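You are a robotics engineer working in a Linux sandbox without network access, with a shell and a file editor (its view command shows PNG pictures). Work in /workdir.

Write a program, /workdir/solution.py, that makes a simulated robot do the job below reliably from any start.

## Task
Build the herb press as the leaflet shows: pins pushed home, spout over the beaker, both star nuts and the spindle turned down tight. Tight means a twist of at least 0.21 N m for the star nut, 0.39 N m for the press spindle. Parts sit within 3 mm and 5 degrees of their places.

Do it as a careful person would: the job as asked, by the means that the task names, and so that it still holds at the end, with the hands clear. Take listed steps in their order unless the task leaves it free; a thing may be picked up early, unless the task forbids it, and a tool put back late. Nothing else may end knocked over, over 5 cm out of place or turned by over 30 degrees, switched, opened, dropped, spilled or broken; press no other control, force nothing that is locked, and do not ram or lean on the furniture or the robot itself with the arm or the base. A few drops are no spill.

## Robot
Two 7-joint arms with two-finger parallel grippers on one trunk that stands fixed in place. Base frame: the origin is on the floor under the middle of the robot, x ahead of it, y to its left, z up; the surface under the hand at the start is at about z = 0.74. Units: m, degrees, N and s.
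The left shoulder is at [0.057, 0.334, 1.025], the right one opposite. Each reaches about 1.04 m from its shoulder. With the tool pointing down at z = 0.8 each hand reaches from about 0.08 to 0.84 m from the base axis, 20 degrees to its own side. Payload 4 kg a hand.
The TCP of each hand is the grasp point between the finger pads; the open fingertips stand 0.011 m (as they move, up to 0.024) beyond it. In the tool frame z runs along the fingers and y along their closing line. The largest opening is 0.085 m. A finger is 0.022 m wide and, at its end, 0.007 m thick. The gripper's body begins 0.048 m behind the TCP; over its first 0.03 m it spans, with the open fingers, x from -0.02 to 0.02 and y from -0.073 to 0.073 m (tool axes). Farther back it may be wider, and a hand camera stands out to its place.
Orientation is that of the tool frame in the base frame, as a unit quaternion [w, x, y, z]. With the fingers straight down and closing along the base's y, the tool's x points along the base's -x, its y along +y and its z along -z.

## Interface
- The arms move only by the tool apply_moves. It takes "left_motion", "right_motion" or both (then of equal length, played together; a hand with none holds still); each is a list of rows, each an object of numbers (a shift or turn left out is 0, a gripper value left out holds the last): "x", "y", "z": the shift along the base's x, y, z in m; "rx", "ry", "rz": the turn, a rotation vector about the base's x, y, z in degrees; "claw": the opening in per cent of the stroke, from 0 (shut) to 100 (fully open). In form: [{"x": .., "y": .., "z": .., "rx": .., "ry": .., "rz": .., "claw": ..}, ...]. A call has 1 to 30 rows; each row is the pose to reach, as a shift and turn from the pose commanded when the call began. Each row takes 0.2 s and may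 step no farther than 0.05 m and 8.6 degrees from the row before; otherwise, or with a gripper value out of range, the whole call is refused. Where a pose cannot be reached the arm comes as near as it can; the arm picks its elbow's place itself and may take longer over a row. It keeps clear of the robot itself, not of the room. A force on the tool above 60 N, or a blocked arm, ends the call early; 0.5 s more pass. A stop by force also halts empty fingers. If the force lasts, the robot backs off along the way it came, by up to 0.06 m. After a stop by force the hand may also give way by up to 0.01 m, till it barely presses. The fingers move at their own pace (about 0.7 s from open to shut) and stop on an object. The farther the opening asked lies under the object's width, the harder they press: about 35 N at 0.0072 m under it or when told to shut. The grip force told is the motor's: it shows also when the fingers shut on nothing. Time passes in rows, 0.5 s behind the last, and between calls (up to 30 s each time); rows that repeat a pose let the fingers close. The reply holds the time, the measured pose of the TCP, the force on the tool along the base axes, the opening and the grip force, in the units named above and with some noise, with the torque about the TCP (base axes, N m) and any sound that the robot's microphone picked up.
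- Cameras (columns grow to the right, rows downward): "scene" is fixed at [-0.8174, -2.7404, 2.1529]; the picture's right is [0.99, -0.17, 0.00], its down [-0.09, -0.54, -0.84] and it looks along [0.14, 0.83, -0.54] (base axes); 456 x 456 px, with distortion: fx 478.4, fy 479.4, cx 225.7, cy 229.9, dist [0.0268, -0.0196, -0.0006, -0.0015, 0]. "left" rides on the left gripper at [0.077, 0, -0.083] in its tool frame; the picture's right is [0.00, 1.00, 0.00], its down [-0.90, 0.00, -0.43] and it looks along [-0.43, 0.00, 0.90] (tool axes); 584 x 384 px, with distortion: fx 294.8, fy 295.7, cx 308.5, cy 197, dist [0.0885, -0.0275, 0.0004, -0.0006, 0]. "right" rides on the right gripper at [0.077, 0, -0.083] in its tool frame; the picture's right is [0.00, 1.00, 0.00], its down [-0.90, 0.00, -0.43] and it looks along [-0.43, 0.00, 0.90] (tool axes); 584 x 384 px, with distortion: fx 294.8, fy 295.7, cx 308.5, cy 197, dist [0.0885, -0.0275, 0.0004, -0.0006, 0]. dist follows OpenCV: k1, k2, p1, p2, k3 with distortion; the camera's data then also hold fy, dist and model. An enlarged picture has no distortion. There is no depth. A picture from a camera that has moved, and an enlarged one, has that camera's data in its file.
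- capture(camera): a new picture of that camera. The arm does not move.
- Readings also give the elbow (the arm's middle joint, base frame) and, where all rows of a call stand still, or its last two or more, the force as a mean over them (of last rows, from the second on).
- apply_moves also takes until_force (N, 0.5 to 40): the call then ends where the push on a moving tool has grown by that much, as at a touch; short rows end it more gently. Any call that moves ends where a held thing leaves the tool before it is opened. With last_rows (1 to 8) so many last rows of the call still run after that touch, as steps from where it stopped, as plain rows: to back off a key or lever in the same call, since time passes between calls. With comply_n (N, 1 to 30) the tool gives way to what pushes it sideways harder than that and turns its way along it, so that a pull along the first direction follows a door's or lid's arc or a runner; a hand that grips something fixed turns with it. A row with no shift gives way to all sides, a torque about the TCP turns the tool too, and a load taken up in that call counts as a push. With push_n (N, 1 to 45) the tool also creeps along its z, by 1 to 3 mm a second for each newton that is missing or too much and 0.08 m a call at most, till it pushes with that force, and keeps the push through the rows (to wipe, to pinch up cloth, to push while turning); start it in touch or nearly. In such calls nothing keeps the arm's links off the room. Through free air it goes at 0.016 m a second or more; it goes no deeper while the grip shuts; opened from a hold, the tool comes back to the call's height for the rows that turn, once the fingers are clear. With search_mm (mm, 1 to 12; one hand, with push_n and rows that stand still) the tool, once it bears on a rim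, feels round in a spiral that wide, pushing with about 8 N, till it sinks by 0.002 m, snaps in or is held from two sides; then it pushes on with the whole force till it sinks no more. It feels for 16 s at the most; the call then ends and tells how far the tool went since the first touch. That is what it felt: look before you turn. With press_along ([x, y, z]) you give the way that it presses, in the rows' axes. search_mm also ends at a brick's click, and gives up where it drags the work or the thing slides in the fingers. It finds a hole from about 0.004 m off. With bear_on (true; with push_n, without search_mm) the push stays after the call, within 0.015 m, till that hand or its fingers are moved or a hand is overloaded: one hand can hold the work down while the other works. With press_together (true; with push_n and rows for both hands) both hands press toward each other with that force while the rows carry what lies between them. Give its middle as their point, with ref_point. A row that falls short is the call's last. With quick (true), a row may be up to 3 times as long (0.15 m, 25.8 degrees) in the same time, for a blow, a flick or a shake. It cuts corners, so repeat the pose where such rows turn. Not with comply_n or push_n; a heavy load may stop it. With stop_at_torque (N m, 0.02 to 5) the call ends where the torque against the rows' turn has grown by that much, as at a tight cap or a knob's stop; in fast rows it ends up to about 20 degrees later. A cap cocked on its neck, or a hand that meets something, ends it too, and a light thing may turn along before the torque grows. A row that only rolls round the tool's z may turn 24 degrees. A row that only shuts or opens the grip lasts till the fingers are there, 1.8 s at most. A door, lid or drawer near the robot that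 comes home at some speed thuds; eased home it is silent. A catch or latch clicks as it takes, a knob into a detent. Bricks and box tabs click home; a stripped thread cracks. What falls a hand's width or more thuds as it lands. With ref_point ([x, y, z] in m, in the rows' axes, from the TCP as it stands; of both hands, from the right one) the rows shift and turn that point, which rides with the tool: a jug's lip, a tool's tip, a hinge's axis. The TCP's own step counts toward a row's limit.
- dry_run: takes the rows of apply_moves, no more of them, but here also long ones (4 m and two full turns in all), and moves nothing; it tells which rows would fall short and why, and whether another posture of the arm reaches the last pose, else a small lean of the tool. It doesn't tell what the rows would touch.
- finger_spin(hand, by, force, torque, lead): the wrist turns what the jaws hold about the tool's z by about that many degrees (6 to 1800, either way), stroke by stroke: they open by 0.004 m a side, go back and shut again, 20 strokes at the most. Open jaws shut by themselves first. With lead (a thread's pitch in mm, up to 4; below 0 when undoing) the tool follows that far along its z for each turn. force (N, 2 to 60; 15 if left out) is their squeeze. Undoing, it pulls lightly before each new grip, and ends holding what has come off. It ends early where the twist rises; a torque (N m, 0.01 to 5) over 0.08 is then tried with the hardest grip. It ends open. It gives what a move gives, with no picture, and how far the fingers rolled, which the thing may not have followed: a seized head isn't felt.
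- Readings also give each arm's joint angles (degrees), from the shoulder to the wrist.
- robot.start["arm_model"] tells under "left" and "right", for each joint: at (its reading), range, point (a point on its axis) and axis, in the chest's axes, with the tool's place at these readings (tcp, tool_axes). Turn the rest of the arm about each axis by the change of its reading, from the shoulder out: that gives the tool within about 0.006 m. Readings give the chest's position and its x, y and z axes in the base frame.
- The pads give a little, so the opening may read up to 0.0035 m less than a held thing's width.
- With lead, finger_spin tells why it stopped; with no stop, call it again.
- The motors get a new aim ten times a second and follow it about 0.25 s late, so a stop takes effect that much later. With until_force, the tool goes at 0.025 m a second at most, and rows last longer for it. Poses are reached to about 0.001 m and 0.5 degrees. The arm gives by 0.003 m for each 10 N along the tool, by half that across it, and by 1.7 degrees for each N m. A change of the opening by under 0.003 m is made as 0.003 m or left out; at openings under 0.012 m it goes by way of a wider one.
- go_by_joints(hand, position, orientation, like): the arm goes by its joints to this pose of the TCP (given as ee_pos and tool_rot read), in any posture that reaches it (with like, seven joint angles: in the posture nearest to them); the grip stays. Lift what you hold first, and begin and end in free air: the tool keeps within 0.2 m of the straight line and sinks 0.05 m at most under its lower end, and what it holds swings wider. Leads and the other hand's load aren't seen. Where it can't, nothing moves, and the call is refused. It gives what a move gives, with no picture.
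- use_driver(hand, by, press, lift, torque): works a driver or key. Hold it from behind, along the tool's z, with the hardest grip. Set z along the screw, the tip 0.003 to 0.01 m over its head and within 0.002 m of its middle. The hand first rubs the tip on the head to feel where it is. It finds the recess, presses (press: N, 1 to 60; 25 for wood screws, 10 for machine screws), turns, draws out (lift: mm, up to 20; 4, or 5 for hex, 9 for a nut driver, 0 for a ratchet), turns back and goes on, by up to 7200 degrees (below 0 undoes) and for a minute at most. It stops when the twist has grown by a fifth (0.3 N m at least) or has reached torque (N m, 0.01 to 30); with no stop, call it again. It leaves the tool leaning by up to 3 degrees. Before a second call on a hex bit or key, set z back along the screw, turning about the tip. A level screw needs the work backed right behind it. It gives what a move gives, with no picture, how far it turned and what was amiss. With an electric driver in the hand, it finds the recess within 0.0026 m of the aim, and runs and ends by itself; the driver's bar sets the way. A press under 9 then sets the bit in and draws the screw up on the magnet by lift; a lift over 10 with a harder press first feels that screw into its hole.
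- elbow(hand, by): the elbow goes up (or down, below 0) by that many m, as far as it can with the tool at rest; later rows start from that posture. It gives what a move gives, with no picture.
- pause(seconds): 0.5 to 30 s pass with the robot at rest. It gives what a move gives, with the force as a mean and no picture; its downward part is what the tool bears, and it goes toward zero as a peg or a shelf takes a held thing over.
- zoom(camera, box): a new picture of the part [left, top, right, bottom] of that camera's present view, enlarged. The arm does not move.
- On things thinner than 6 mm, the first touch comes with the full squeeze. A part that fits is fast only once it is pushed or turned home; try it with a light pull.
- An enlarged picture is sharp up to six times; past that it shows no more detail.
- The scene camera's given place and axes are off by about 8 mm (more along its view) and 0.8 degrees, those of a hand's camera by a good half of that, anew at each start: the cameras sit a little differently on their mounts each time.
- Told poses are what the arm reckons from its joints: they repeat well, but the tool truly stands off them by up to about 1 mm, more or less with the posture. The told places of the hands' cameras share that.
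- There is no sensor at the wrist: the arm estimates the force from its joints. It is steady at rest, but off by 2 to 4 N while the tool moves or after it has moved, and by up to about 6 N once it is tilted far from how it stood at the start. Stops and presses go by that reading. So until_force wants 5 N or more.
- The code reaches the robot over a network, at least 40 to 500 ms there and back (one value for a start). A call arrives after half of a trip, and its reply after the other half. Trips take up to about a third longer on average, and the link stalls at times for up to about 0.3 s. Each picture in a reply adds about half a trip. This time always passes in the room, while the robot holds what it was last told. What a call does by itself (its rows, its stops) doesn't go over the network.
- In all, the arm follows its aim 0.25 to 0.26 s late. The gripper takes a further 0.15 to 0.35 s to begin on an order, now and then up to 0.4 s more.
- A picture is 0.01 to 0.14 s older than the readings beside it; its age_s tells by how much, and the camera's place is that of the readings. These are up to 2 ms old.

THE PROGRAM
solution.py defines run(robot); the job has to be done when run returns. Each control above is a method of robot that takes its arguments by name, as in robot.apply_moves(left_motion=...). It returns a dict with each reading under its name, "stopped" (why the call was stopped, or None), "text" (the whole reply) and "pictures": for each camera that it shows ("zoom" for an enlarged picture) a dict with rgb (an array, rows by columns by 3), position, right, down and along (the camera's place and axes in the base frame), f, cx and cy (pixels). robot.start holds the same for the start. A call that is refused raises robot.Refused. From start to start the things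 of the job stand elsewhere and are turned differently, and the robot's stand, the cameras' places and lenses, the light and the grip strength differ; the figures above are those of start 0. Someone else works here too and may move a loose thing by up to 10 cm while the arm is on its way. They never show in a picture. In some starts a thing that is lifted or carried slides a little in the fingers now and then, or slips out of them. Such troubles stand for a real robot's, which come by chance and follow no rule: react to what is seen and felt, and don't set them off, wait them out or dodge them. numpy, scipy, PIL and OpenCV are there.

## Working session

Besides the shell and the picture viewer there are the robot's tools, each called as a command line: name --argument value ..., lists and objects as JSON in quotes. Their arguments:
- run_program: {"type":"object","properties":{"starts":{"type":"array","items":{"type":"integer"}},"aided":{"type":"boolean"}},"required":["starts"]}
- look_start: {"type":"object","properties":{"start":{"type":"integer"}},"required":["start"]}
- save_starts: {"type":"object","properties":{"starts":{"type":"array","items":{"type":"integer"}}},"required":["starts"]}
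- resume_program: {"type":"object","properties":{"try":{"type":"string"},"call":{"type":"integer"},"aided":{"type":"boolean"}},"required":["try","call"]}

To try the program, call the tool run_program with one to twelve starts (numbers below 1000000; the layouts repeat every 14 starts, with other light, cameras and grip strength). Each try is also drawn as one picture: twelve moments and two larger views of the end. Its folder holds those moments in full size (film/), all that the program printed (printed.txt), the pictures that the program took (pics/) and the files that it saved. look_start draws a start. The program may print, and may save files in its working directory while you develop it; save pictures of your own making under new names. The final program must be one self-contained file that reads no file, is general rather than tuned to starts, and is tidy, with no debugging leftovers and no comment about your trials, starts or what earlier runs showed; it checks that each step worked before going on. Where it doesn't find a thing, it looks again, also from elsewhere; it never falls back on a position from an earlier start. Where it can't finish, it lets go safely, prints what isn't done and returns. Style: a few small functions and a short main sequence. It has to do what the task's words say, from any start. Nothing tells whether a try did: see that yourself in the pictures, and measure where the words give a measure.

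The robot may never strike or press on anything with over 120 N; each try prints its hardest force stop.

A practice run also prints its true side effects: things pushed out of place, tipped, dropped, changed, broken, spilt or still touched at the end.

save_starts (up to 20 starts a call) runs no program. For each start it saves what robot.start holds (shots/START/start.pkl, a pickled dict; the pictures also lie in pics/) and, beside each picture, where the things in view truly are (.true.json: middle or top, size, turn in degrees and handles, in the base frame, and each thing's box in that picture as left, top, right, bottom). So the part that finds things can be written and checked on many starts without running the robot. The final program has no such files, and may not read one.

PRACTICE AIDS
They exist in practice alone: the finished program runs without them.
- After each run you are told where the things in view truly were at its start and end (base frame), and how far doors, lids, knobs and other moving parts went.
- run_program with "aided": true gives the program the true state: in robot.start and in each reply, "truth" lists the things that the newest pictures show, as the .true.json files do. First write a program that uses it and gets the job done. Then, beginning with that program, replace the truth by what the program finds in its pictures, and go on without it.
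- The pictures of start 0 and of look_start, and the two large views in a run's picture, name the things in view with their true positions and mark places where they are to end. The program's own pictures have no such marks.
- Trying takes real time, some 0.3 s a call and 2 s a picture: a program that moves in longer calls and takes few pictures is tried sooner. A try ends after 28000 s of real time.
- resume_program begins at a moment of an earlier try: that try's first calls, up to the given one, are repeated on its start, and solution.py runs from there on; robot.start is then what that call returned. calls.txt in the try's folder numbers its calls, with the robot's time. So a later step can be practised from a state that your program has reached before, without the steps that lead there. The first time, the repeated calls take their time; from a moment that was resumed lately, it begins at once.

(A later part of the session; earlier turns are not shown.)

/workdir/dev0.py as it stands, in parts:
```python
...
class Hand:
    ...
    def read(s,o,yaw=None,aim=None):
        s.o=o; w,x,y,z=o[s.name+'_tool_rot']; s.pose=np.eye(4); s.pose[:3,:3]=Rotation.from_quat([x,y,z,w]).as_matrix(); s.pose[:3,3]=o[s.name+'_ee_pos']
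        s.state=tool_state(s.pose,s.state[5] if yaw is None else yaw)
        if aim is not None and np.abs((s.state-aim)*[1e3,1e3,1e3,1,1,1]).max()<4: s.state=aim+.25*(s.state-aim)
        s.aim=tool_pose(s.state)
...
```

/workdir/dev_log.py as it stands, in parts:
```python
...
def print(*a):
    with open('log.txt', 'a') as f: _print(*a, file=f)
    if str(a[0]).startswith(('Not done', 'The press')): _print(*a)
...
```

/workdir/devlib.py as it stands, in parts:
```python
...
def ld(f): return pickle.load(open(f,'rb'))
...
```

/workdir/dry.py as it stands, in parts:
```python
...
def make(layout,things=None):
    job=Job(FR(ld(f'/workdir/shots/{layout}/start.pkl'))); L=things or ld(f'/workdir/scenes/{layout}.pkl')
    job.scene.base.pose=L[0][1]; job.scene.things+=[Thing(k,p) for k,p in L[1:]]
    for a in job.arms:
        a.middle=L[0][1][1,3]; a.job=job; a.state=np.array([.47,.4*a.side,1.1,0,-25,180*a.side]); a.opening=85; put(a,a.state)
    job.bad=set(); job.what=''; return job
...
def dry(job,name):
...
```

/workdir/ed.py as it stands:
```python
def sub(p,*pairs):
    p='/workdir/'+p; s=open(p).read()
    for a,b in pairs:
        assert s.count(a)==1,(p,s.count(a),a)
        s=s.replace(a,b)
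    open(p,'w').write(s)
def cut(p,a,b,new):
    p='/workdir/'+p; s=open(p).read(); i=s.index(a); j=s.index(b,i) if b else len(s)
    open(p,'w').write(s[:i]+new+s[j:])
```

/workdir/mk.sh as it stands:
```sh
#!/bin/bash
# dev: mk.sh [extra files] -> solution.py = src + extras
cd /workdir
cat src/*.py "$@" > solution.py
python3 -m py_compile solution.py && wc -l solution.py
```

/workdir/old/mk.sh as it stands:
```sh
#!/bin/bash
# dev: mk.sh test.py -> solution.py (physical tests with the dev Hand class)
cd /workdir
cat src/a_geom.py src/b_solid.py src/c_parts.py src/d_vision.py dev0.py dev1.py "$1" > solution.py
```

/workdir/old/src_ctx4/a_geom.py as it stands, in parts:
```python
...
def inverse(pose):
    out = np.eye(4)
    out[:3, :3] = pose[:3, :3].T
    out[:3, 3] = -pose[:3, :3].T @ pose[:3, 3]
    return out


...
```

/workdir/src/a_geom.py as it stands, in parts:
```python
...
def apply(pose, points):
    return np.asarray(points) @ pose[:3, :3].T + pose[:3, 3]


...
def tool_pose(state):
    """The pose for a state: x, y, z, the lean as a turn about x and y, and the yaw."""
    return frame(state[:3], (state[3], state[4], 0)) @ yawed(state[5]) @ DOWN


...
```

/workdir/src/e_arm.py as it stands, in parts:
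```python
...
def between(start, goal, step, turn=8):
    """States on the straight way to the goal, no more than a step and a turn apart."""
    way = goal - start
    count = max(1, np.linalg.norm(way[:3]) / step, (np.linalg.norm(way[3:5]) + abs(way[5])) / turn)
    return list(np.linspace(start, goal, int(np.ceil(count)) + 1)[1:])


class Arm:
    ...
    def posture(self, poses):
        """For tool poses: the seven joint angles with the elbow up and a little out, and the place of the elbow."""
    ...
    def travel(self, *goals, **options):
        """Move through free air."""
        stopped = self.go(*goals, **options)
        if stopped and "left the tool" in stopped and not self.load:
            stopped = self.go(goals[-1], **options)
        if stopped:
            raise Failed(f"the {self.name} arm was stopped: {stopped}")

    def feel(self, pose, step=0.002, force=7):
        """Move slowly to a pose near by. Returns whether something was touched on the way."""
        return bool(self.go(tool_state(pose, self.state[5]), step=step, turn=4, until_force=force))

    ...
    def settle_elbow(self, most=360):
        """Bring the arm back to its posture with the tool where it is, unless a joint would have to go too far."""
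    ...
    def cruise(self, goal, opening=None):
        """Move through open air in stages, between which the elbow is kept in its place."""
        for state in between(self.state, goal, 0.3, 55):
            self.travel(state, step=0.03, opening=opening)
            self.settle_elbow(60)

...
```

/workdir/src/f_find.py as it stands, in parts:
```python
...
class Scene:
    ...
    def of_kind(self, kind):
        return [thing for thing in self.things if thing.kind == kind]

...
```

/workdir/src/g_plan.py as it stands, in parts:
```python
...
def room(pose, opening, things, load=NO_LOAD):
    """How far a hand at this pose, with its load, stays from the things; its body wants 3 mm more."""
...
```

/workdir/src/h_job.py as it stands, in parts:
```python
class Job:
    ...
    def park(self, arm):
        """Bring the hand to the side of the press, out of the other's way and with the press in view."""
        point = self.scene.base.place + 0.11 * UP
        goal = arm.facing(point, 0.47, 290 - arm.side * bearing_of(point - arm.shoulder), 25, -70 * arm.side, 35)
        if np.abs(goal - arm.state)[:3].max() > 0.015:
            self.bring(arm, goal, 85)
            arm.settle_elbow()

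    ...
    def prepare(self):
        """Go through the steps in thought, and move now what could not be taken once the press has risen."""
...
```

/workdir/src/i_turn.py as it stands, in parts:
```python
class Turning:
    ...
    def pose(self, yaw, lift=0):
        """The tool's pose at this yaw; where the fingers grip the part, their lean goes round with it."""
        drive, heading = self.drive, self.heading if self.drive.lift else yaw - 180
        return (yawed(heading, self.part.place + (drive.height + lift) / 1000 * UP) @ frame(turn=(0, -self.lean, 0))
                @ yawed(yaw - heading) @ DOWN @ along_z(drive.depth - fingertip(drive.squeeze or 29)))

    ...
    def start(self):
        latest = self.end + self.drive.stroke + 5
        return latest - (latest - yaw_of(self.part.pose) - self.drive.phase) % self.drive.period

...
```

View /workdir/runs/034_start66/film.png

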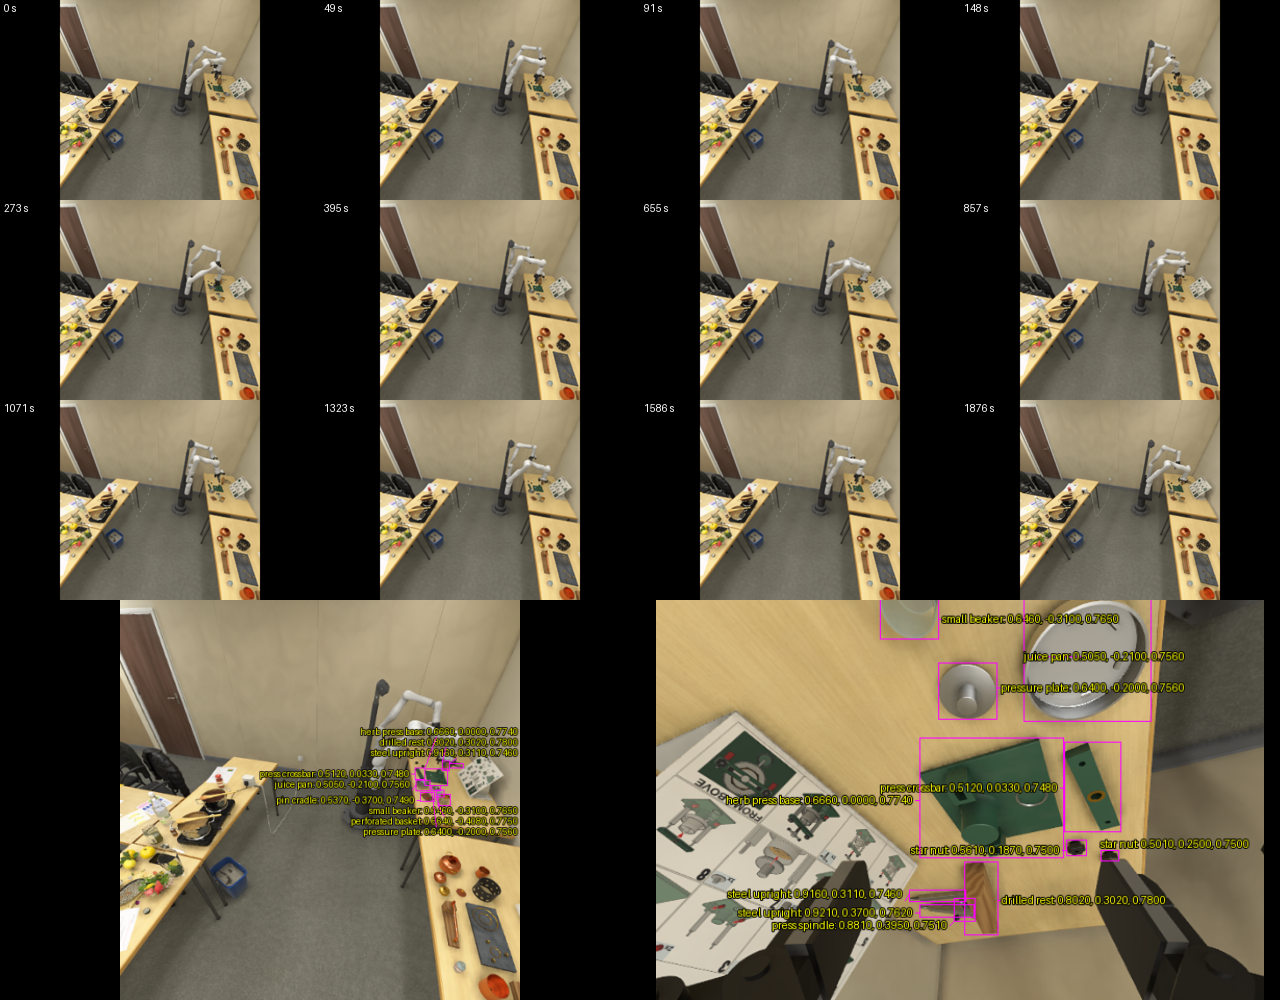

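```bash
cd /workdir && grep -E "SEATED|PLAN|found|observe" runs/034_start57/log.txt | cut -c1-200 | head -40; sed -n 160,168p runs/034_start66/calls.txt | cut -c1-200; cat solution.py | tail -30
```

```text
[c108 t163 p15] found 21s base(597,99) leaflet(864,56) rest(695,413) cradle(417,-289) pan(616,-128) basket(754,-270) crossbar(404,361) upright(692,442) upright(686,497) spindle(494,516) plate(629,-339
[c108 t163 p15] PLAN upright left w 12 [692.11 442.69] [ -0.  -0. 277.] [ 0.  0. 90.] cost 4.3 cpu 0.7
[c147 t246 p24]  observe 0.87 base 0.94 [ 0.2  1.1  1.9  0.7  0.  -0.3] base [597.28 100.6 ] -0.1
[c152 t249 p26]  observe 0.81 base 0.93 [-0.3  0.8  0.4  0.3  0.1 -0.3] base [597.92  99.83] -0.12
[c162 t266 p28]  observe 0.85 base 0.92 [-0.1  0.4 -2.3  0.1  0.1 -0.4] base [597.65 100.25] -0.14
[c162 t266 p28] SEATED upright [  0.1  -0.3   0.6  -0.1   0.2 179.8] cpu 2
[c162 t266 p28] PLAN upright left w 20 [686.81 497.23] [  1. -12. 187.] [ -0. -12. 180.] cost 4.3 cpu 0.4
[c192 t306 p37]  observe 0.84 base 0.88 [ 0.7  0.7  0.9  0.3 -0.  -0.6] base [597.17  99.87] -0.05
[c197 t310 p39]  observe 0.86 base 0.88 [ 0.2  0.2  0.4  0.1 -0.  -0.4] base [597.47  99.72] -0.08
[c207 t327 p41]  observe 0.91 base 0.87 [ 0.1  0.4 -0.8  0.3 -0.1 -1.2] base [597.68  99.8 ] -0.05
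[c207 t327 p41] SEATED upright [ 0.5 -0.4  1.3 -0.  -0.1 -1.4] cpu 2
[c207 t327 p41] PLAN pin right w 18 [ 413.84 -261.09] [   1.  -10. -176.] [  15.  -10. -181.] cost 5.9 cpu 0.5
[c245 t382 p50]  observe 0.85 base 0.88 [-0.2  0.1 -0.   0.1 -0.9 -0.1] base [597.62  99.87] 0.07
[c257 t402 p52]  observe 0.87 base 0.89 [ 0.  -0.1 -0.3 -0.3  0.  -0.1] base [597.7   99.65] 0.08
[c257 t402 p52] SEATED pin [ -0.4   0.7   0.1   0.1   0.7 -14.4] cpu 2
[c257 t402 p52] PLAN pin right w 18 [ 420.86 -316.33] [  -0.    0. -173.] [  30.   -0. -180.] cost 5.6 cpu 0.3
[c287 t445 p61]  observe 0.88 base 0.86 [ 1.  -0.  -0.8 -0.2 -0.3 -0. ] base [596.94  99.93] 0.03
[c300 t467 p63]  observe 0.85 base 0.87 [ 0.8 -0.3 -0.2 -0.8 -0.4  0.2] base [596.93  99.5 ] 0.04
[c300 t467 p63] SEATED pin [ -0.3   0.4   0.1  -0.3   0.7 -29.9] cpu 2
[c300 t467 p63] PLAN beaker right w 42.8 [ 429.73 -118.84] [  -0.    0. -121.] [   0.    0. -180.] cost 2.7 cpu 1.8
[c330 t505 p72]  observe 0.74 base 0.85 [-0.2  0.8  0.  -0.1  0.2 -0. ] base [597.36  99.5 ] 0.11
[c339 t518 p74]  observe 0.74 base 0.88 [-0.7  0.3 -0.4 -0.1  0.2 -1.5] base [597.3   99.53] 0.03
[c339 t518 p74] SEATED beaker [ 0.1 -0.2  0.4 -0.2  0.2 88.3] cpu 4
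[c339 t518 p74] PLAN pan right w 4 [ 616.34 -128.76] [  -0.    0. -149.] [  0.  -0. -60.] cost 3.3 cpu 1.8
[c369 t564 p83]  observe 0.75 base 0.90 [ 0.6 -0.5 -0.1 -0.1  0.8  0.1] base [598.2  99.6] 0.2
[c378 t578 p85]  observe 0.79 base 0.90 [ 0.1  0.1 -0.   0.1  0.3 -0.2] base [598.44  99.67] 0.1
[c378 t578 p85] SEATED pan [ 0.2  0.2 -0.4  0.2  0.2 -0.1] cpu 7
[c378 t578 p85] PLAN basket right w 75.6 [ 754.29 -270.38] [  -0.  -12. -181.] [   8.   -8. -135.] cost 3.5 cpu 1.5
[c415 t629 p96]  observe 0.90 base 0.92 [-0.1 -0.5 -0.1 -0.4  0.1 -0. ] base [597.52  99.62] 0.11
[c424 t642 p98]  observe 0.84 base 0.92 [-0.2 -1.  -0.4 -0.7  0.1  0.2] base [597.62  99.51] 0.07
[c424 t642 p98] SEATED basket [  -0.5    0.6   -0.1   -0.1    0.9 -104.6] cpu 6
[c424 t642 p98] PLAN plate right w 24 [ 629.7  -339.21] [  10.   -6. -120.] [   9.   -9. -135.] cost 4.1 cpu 1.2
[c455 t690 p107]  observe 0.84 base 0.96 [ 0.1  0.1  0.8  0.7 -0.3 -0.1] base [597.24  99.55] 0.09
[c464 t704 p109]  observe 0.92 base 0.95 [ -0.3   0.3   0.2  -0.7   0.1 -14.2] base [597.26  99.52] 0.14
[c464 t704 p109] SEATED plate [  0.    1.3   0.9  -0.5  -0.2 -14.1] cpu 4
[c464 t704 p109] PLAN crossbar left w 34 [404.36 361.81] [ 0.  0. 91.] [ 0.  0. 90.] cost 2.2 cpu 0.2
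[c537 t818 p120] found 4s base(597,100) leaflet(864,56) rest(695,413) cradle(417,-288) spindle(495,517) nut(628,253) nut(415,147) crossbar(399,362)
[c537 t818 p120] PLAN crossbar left w 34 [399.02 362.67] [ -0.  -0. 271.] [ 0.  0. 90.] cost 3.4 cpu 0.2
[c581 t887 p129]  observe 0.92 base 0.96 [0.1 1.8 2.4 0.1 0.1 0.1] base [597.87  99.84] 0.1
[c586 t891 p131]  observe 0.93 base 0.96 [ 0.1  0.  -0.1 -0.1  0.   0. ] base [597.9  100.13] 0.07
160 336.4 s apply_moves
161 338.7 s apply_moves
162 340.9 s apply_moves
163 343.3 s apply_moves
164 345.3 s go_by_joints
165 347.7 s apply_moves
166 349.8 s apply_moves
167 351.6 s apply_moves
168 353.4 s apply_moves
import pickle
def run(robot):
    s = robot.start
    print(s['text'][:260]); print(s['left_ee_pos'], s['left_tool_rot'], s['left_joint angles'], s['left_force'], s['left_elbow'], s['left_gripper_width'])
    pickle.dump({k: s[k] for k in ('left_ee_pos', 'left_tool_rot')}, open('s.pkl', 'wb'))
    robot.capture(camera='right')
```

```bash
cd /workdir && cat > t/probe.py <<'EOF'


def run(robot):
    job = Job(robot); left, right = job.arms
    right.travel(np.r_[right.state[:2], 1.08, right.state[3:]], step=0.012)
    right.cruise(np.array([0.45, -0.42, 1.1, 0, 0, -180]), 85)
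    stud = np.array([0.5975, 0.1798, 0.9305])
    left.travel(np.r_[left.state[:2], 1.1, left.state[3:]], step=0.02)
    for yaw, xs in ((0, (-31, -36, -42, -50, -60)), (180, (31, 37, 44, 54, 66, 80, 96, 106))):
        left.cruise(np.array([0.53, 0.2, 1.05, 0, 0, yaw]), 85); left.settle_elbow()
        for x in xs:
            out = []
            for y in (0, 15, 25, 35, 45, 55) + ((-30,) if abs(x) == 36 else ()):
                R = tool_pose(np.array([0, 0, 0, 0, 0, yaw]))[:3, :3]
                p = stud - R @ np.array([x, y * (-1 if yaw == 0 else 1), 0]) / 1000
                left.travel(np.r_[p[:2], left.state[2], 0, 0, yaw], step=0.01) if left.state[2] > 1 else left.travel(np.r_[p[:2], 0.89, 0, 0, yaw], step=0.01)
                left.travel(np.r_[p[:2], 0.89, 0, 0, yaw], step=0.012)
                hit = left.feel(tool_pose(np.r_[p[:2], 0.803 if y >= 0 else 0.83, 0, 0, yaw]), 0.003, 6)
                out.append('%d:%s%.0f' % (y, '' if hit else '>', (stud[2] - left.pose[2, 3]) * 1000))
                left.travel(np.r_[left.state[:2], 0.89, 0, 0, yaw], step=0.012)
                if not hit and y >= 25 and abs(x) != 36: break
            print('x', x, ' '.join(out))
        left.travel(np.r_[left.state[:2], 1.05, 0, 0, yaw], step=0.02)
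EOF
./mk.sh t/probe.py
```

```text
1324 solution.py
```

resume_program --try "034_start57" --call 300

```text
start 57: the program crashed; ended at 468 s after 0 calls; force stops 0; side effects: none; picture: runs/036_start57/film.png
truly, at the start (base frame, m): steel upright middle [0.688, 0.498, 0.838], turned -85.0 degrees; locking pin middle [0.42, -0.259, 0.757], turned -83.0 degrees; steel upright middle [0.693, 0.443, 0.838], turned -85.0 degrees; locking pin middle [0.427, -0.315, 0.757], turned -83.0 degrees; small beaker middle [0.43, -0.119, 0.765], turned 168.0 degrees; juice pan middle [0.617, -0.112, 0.756], turned 180.0 degrees; perforated basket middle [0.754, -0.269, 0.775], turned -20.0 degrees; pressure plate middle [0.63, -0.338, 0.756], turned -98.0 degrees; press crossbar middle [0.405, 0.361, 0.748], turned -89.0 degrees; star nut middle [0.629, 0.253, 0.75], turned -46.0 degrees; star nut middle [0.416, 0.147, 0.75], turned 163.0 degrees; press spindle middle [0.532, 0.49, 0.751], turned 56.0 degrees; herb press base middle [0.565, 0.1, 0.774], turned -90.0 degrees; pin cradle middle [0.418, -0.289, 0.749], turned -83.0 degrees; drilled rest middle [0.696, 0.413, 0.76], turned -85.0 degrees
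truly, at the end (base frame, m): steel upright middle [0.598, 0.02, 0.841], turned -90.0 degrees; locking pin middle [0.587, 0.181, 0.774], turned -90.0 degrees; steel upright middle [0.598, 0.181, 0.841], turned 90.0 degrees; locking pin middle [0.587, 0.02, 0.774], turned -90.0 degrees; small beaker middle [0.43, -0.119, 0.765], turned 168.0 degrees; juice pan middle [0.617, -0.112, 0.756], turned 180.0 degrees; perforated basket middle [0.754, -0.269, 0.775], turned -20.0 degrees; pressure plate middle [0.63, -0.338, 0.756], turned -98.0 degrees; press crossbar middle [0.405, 0.361, 0.748], turned -89.0 degrees; star nut middle [0.629, 0.253, 0.75], turned -46.0 degrees; star nut middle [0.416, 0.147, 0.75], turned 163.0 degrees; press spindle middle [0.533, 0.491, 0.751], turned 56.0 degrees; herb press base middle [0.566, 0.1, 0.774], turned -90.0 degrees; leaflet middle [0.864, 0.057, 0.873], turned -83.0 degrees; pin cradle middle [0.418, -0.289, 0.749], turned -83.0 degrees; drilled rest middle [0.696, 0.413, 0.76], turned -85.0 degrees
Traceback (most recent call last):
  File "solution.py", line 1305, in run
    job = Job(robot); left, right = job.arms
  File "solution.py", line 940, in __init__
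    self.arms, self.scene = [Arm(robot, "left", 1), Arm(robot, "right", -1)], Scene()
                             ~~~^^^^^^^^^^^^^^^^^^
  File "solution.py", line 497, in __init__
    self.camera = camera = robot.start["pictures"][name]
                           ~~~~~~~~~~~~~~~~~~~~~~~^^^^^^
KeyError: 'left'
```

```bash
cd /workdir && python3 - <<'EOF'
from ed import *
sub('t/probe.py',("    job = Job(robot);","    robot.start['pictures'] = {n: robot.capture(camera=n)['pictures'][n] for n in ('left', 'right')}\n    job = Job(robot);"),("0.5975, 0.1798","0.598, 0.1805"))
EOF
./mk.sh t/probe.py
```

```text
1325 solution.py
```

resume_program --try "034_start57" --call 300

```text
start 57: the program ran to its end; ended at 955 s after 228 calls; force stops 0; side effects: none; picture: runs/037_start57/film.png
truly, at the start (base frame, m): steel upright middle [0.688, 0.498, 0.838], turned -85.0 degrees; locking pin middle [0.42, -0.259, 0.757], turned -83.0 degrees; steel upright middle [0.693, 0.443, 0.838], turned -85.0 degrees; locking pin middle [0.427, -0.315, 0.757], turned -83.0 degrees; small beaker middle [0.43, -0.119, 0.765], turned 168.0 degrees; juice pan middle [0.617, -0.112, 0.756], turned 180.0 degrees; perforated basket middle [0.754, -0.269, 0.775], turned -20.0 degrees; pressure plate middle [0.63, -0.338, 0.756], turned -98.0 degrees; press crossbar middle [0.405, 0.361, 0.748], turned -89.0 degrees; star nut middle [0.629, 0.253, 0.75], turned -46.0 degrees; star nut middle [0.416, 0.147, 0.75], turned 163.0 degrees; press spindle middle [0.532, 0.49, 0.751], turned 56.0 degrees; herb press base middle [0.565, 0.1, 0.774], turned -90.0 degrees; pin cradle middle [0.418, -0.289, 0.749], turned -83.0 degrees; drilled rest middle [0.696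, 0.413, 0.76], turned -85.0 degrees
truly, at the end (base frame, m): steel upright middle [0.598, 0.02, 0.841], turned -90.0 degrees; locking pin middle [0.586, 0.18, 0.774], turned -90.0 degrees; steel upright middle [0.598, 0.181, 0.841], turned 90.0 degrees; locking pin middle [0.587, 0.02, 0.774], turned -90.0 degrees; small beaker middle [0.43, -0.119, 0.765], turned 168.0 degrees; juice pan middle [0.617, -0.112, 0.756], turned 180.0 degrees; perforated basket middle [0.754, -0.269, 0.775], turned -20.0 degrees; pressure plate middle [0.63, -0.338, 0.756], turned -98.0 degrees; press crossbar middle [0.405, 0.361, 0.748], turned -89.0 degrees; star nut middle [0.629, 0.253, 0.75], turned -46.0 degrees; star nut middle [0.416, 0.147, 0.75], turned 163.0 degrees; press spindle middle [0.533, 0.491, 0.751], turned 56.0 degrees; herb press base middle [0.566, 0.1, 0.774], turned -90.0 degrees; pin cradle middle [0.418, -0.289, 0.749], turned -83.0 degrees; drilled rest middle [0.696, 0.413, 0.76], turned -85.0 degrees
x -31 0:83 15:83 25:>127
x -36 0:83 15:83 25:>128 35:>128 45:>128 55:>127 -30:>100
x -42 0:83 15:83 25:>127
x -50 0:83 15:83 25:>128
x -60 0:>128 15:>127 25:>128
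x 31 0:101 15:101 25:>128
x 37 0:103 15:>127 25:>128
x 44 0:112 15:>128 25:>128
x 54 0:107 15:>128 25:>128
x 66 0:91 15:117 25:>127
x 80 0:84 15:86 25:>127
x 96 0:>127 15:>126 25:>127
x 106 0:>128 15:>127 25:>128
```

```bash
cd /workdir && cat runs/035_start66/printed.txt; cat > /tmp/leg.py <<'EOF'
exec(open('/workdir/dry.py').read().split("if __name__")[0])
f=ld('/workdir/runs/034_start66/f023.pkl')
L=[(k,p) for k,p in f['others']]+f['after']
print([k for k,p in L])
job=make(10,L); sc=job.scene
step=STEPS[-1]; part=sc.of_kind('spindle')[0]
_tr=Arm.travel
def travel(a,*g,**o):
    if a.name=='left':
        for s in between(a.state,g[-1],o.get('step',.04)):
            print('  ',(s*[1000,1000,1000,1,1,1]).round(),'room %.1f'%(1000*room(tool_pose(s),round(o.get('opening') or a.opening),sc.things)),a.posture(tool_pose(s))[0].round(),[(apply(inverse(tool_pose(s)),apply(u.pose,(0,0,.18)))*1000).round() for u in sc.of_kind('upright')])
        print('--')
    _tr(a,*g,**o)
Arm.travel=travel
job.park(job.arms[0]); print('=====')
job.what='prep'; job.prepare()
EOF
python3 /tmp/leg.py 2>&1 | sed -n '/=====/,$p' | head -70
```

```text
time: 347.7
left_ee_pos: [0.7946, 0.4195, 0.9203]
left_tool_rot: [-0.017, 0.969, -0.059, 0.238]
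left_force: [1.5, 0.4, -0.1]
left_moment: [-0.13, 0.14, -0.22]
left_gripper_width: 0.0272
left_finger_force: 0.1
left_joint angles: [-23.9, 51.4, -34.3, 64.4, 33.6,
[0.7946, 0.4195, 0.9203] [-0.017, 0.969, -0.059, 0.238] [-23.9, 51.4, -34.3, 64.4, 33.6, 44.6, -4.6] [1.5, 0.4, -0.1] [0.3558, 0.468, 1.2899] 0.0272
=====
   prep           spindle  left  w15 cost 13.8 [840. 349.] [  2. -26. 172.] [37. 30. 47.  3.] -> [603. 256.] [  2. -26. 172.] [105.  89.  29. -70.]
   [ 594.  285. 1041.  -23.   -9.  290.] room 17.0 [ -34.   32.  -43.   77.   -2.   68. -112.] [array([ 47., 161., 103.]), array([ 91., 187.,  83.])]
--
   [ 601.  292. 1037.  -22.   -9.  284.] room 17.0 [ -34.   32.  -43.   77.   -0.   67. -107.] [array([ 56., 145., 104.]), array([102., 167.,  85.])]
   [ 608.  298. 1033.  -21.  -10.  279.] room 17.0 [ -33.   33.  -43.   77.    1.   66. -101.] [array([ 62., 130., 105.]), array([111., 147.,  87.])]
   [ 615.  304. 1028.  -20.  -11.  273.] room 17.0 [-33.  33. -42.  77.   2.  65. -96.] [array([ 65., 114., 105.]), array([116., 127.,  88.])]
   [ 622.  311. 1024.  -19.  -12.  268.] room 17.0 [-33.  33. -42.  77.   4.  64. -90.] [array([ 66., 100., 105.]), array([119., 108.,  89.])]
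   [ 629.  317. 1020.  -17.  -13.  262.] room 17.0 [-32.  34. -41.  77.   5.  63. -85.] [array([ 65.,  86., 104.]), array([118.,  89.,  89.])]
   [ 636.  323. 1015.  -16.  -14.  256.] room 17.0 [-32.  34. -41.  76.   7.  62. -80.] [array([ 63.,  74., 102.]), array([116.,  72.,  89.])]
   [ 643.  330. 1011.  -15.  -14.  251.] room 17.0 [-32.  35. -41.  76.   8.  61. -74.] [array([ 58.,  64., 100.]), array([112.,  56.,  88.])]
--
   [ 650.  336. 1007.  -14.  -15.  245.] room 17.0 [-32.  35. -40.  76.  10.  60. -69.] [array([53., 55., 98.]), array([105.,  42.,  87.])]
   [ 657.  342. 1002.  -13.  -16.  240.] room 17.0 [-31.  36. -40.  76.  11.  59. -64.] [array([47., 48., 95.]), array([98., 29., 85.])]
   [663. 349. 998. -11. -17. 234.] room 17.0 [-31.  36. -40.  76.  13.  57. -59.] [array([40., 43., 91.]), array([89., 19., 83.])]
   [670. 355. 994. -10. -18. 228.] room 17.0 [-31.  37. -39.  76.  14.  56. -54.] [array([33., 39., 87.]), array([79., 11., 80.])]
   [677. 362. 989.  -9. -19. 223.] room 17.0 [-30.  37. -39.  76.  16.  55. -49.] [array([26., 38., 82.]), array([69.,  5., 77.])]
   [684. 368. 985.  -8. -19. 217.] room 17.0 [-30.  38. -39.  76.  18.  54. -44.] [array([19., 38., 77.]), array([59.,  1., 73.])]
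   [691. 374. 980.  -7. -20. 212.] room 17.0 [-30.  38. -38.  76.  20.  53. -39.] [array([13., 40., 72.]), array([49., -1., 68.])]
--
   [698. 381. 976.  -5. -21. 206.] room 17.0 [-29.  39. -38.  76.  21.  52. -34.] [array([ 8., 43., 66.]), array([39., -2., 63.])]
   [705. 387. 972.  -4. -22. 200.] room 17.0 [-29.  39. -38.  76.  23.  50. -30.] [array([ 4., 48., 59.]), array([31., -0., 58.])]
   [712. 393. 967.  -3. -23. 195.] room 17.0 [-29.  40. -37.  76.  25.  49. -25.] [array([ 1., 53., 52.]), array([23.,  3., 52.])]
   [719. 400. 963.  -2. -24. 189.] room 17.0 [-28.  40. -37.  76.  27.  48. -20.] [array([ 0., 60., 45.]), array([17.,  7., 46.])]
   [726. 406. 959.  -1. -25. 184.] room 14.8 [-28.  41. -37.  76.  29.  47. -16.] [array([ 1., 66., 37.]), array([12., 12., 40.])]
   [733. 413. 954.   1. -25. 178.] room 7.8 [-28.  42. -36.  76.  31.  46. -11.] [array([ 3., 73., 29.]), array([ 8., 18., 33.])]
   [740. 419. 950.   2. -26. 172.] room 2.1 [-27.  42. -36.  76.  34.  45.  -7.] [array([ 7., 80., 20.]), array([ 6., 25., 25.])]
--
   [748. 419. 942.   2. -26. 172.] room -2.1 [-26.  44. -35.  74.  34.  44.  -7.] [array([ 3., 80.,  9.]), array([ 2., 25., 14.])]
   [757. 419. 933.   2. -26. 172.] room -3.4 [-26.  45. -34.  73.  34.  44.  -7.] [array([-1., 80., -2.]), array([-2., 25.,  3.])]
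   [765. 419. 925.   2. -26. 172.] room -3.4 [-25.  47. -34.  71.  34.  44.  -7.] [array([ -5.,  80., -14.]), array([-6., 26., -8.])]
   [774. 419. 917.   2. -26. 172.] room -2.6 [-24.  48. -33.  70.  34.  44.  -6.] [array([ -9.,  81., -25.]), array([-10.,  26., -20.])]
   [783. 419. 909.   2. -26. 172.] room -2.5 [-23.  50. -32.  68.  34.  44.  -6.] [array([-14.,  81., -36.]), array([-14.,  26., -31.])]
   [791. 419. 900.   2. -26. 172.] room -5.2 [-22.  51. -32.  66.  34.  44.  -6.] [array([-18.,  81., -47.]), array([-18.,  26., -42.])]
   [800. 419. 892.   2. -26. 172.] room -3.4 [-21.  53. -31.  64.  34.  44.  -5.] [array([-22.,  81., -59.]), array([-22.,  27., -53.])]
   [808. 419. 884.   2. -26. 172.] room 0.0 [-21.  54. -31.  62.  34.  44.  -5.] [array([-26.,  82., -70.]), array([-26.,  27., -65.])]
   [817. 419. 875.   2. -26. 172.] room 3.7 [-20.  56. -30.  60.  33.  44.  -4.] [array([-30.,  82., -81.]), array([-30.,  27., -76.])]
   [825. 419. 867.   2. -26. 172.] room 1.4 [-19.  57. -29.  58.  33.  45.  -3.] [array([-34.,  82., -92.]), array([-34.,  27., -87.])]
   [834. 419. 859.   2. -26. 172.] room 1.9 [-18.  59. -29.  56.  33.  45.  -3.] [array([ -38.,   82., -103.]), array([-38.,  28., -98.])]
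   [843. 419. 851.   2. -26. 172.] room -0.7 [-18.  61. -29.  53.  32.  45.  -2.] [array([ -42.,   83., -115.]), array([ -42.,   28., -109.])]
   [851. 419. 842.   2. -26. 172.] room -0.1 [-17.  63. -28.  51.  32.  46.  -1.] [array([ -46.,   83., -126.]), array([ -46.,   28., -121.])]
   [860. 419. 834.   2. -26. 172.] room 0.4 [-16.  64. -28.  48.  31.  46.  -0.] [array([ -50.,   83., -137.]), array([ -50.,   28., -132.])]
--
   [886. 432. 818.   2. -26. 172.] room -4.4 [-15.  70. -27.  36.  28.  51.   5.] [array([ -65.,   97., -163.]), array([ -65.,   42., -158.])]
   [882. 442. 821.   2. -26. 172.] room -4.1 [-16.  70. -27.  38.  28.  50.   6.] [array([ -61.,  108., -160.]), array([ -61.,   53., -154.])]
   [878. 453. 823.   2. -26. 172.] room 5.4 [-17.  69. -27.  39.  28.  50.   7.] [array([ -56.,  118., -156.]), array([ -56.,   63., -151.])]
   [873. 464. 825.   2. -26. 172.] room 11.1 [-18.  68. -27.  40.  27.  49.   7.] [array([ -52.,  128., -153.]), array([ -52.,   73., -147.])]
   [869. 474. 827.   2. -26. 172.] room 17.0 [-19.  68. -27.  41.  27.  49.   8.] [array([ -48.,  139., -149.]), array([ -48.,   84., -144.])]
   [865. 485. 829.   2. -26. 172.] room 17.0 [-20.  67. -27.  41.  27.  49.   9.] [array([ -43.,  149., -146.]), array([ -43.,   94., -140.])]
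   [861. 496. 831.   2. -26. 172.] room 17.0 [-21.  67. -27.  42.  26.  49.  10.] [array([ -39.,  159., -142.]), array([ -39.,  104., -137.])]
   [856. 507. 833.   2. -26. 172.] room 17.0 [-22.  67. -27.  43.  26.  49.  11.] [array([ -34.,  169., -139.]), array([ -35.,  115., -133.])]
   [852. 517. 836.   2. -26. 172.] room 17.0 [-24.  66. -27.  43.  25.  49.  12.] [array([ -30.,  180., -135.]), array([ -30.,  125., -130.])]
   [848. 528. 838.   2. -26. 172.] room 17.0 [-25.  66. -27.  44.  25.  49.  14.] [array([ -26.,  190., -132.]), array([ -26.,  135., -126.])]
   [843. 539. 840.   2. -26. 172.] room 17.0 [-26.  66. -27.  44.  24.  49.  15.] [array([ -21.,  200., -128.]), array([ -22.,  146., -123.])]
   [839. 549. 842.   2. -26. 172.] room 17.0 [-27.  65. -27.  44.  24.  49.  16.] [array([ -17.,  211., -125.]), array([ -17.,  156., -119.])]
   [835. 560. 844.   2. -26. 172.] room 17.0 [-28.  65. -27.  44.  23.  49.  17.] [array([ -13.,  221., -121.]), array([ -13.,  166., -116.])]
   [831. 571. 846.   2. -26. 172.] room 17.0 [-29.  65. -28.  44.  22.  49.  18.] [array([  -8.,  231., -118.]), array([  -8.,  177., -112.])]
--
   [811. 553. 846.   2. -26. 172.] room -3.3 [-30.  61. -29.  54.  25.  44.  14.] [array([   7.,  211., -108.]), array([   7.,  156., -103.])]
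   [791. 535. 846.   2. -26. 172.] room -3.6 [-31.  58. -30.  62.  28.  40.  10.] [array([ 22., 191., -99.]), array([ 22., 136., -94.])]
   [771. 517. 846.   2. -26. 172.] room -5.8 [-32.  55. -31.  69.  31.  37.   5.] [array([ 37., 171., -90.]), array([ 37., 116., -85.])]
   [752. 499. 846.   2. -26. 172.] room 2.6 [-32.  53. -32.  75.  35.  34.  -0.] [array([ 52., 151., -81.]), array([ 52.,  96., -75.])]
   [732. 481. 846.   2. -26. 172.] room 17.0 [-32.  50. -33.  81.  39.  32.  -6.] [array([ 67., 131., -71.]), array([ 67.,  76., -66.])]
   [712. 462. 846.   2. -26. 172.] room 17.0 [-33.  48. -34.  87.  43.  30. -12.] [array([ 82., 111., -62.]), array([ 82.,  56., -57.])]
   [693. 444. 846.   2. -26. 172.] room 17.0 [-33.  46. -35.  92.  48.  28. -19.] [array([ 97.,  91., -53.]), array([ 97.,  36., -48.])]
   [673. 426. 846.   2. -26. 172.] room 17.0 [-33.  45. -37.  97.  55.  27. -27.] [array([112.,  71., -44.]), array([112.,  16., -39.])]
   [653. 408. 846.   2. -26. 172.] room 17.0 [-35.  44. -41. 102.  63.  28. -37.] [array([127.,  50., -35.]), array([127.,  -4., -29.])]
--
   [640. 327. 798.   2. -26. 172.] room 17.0 [-26.  49. -42. 107.  86.  31. -67.] [array([149., -35., -69.]), array([148., -90., -64.])]
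   [636. 327. 807.   2. -26. 172.] room 17.0 [-26.  47. -43. 108.  85.  31. -66.] [array([149., -35., -59.]), array([148., -90., -54.])]
```

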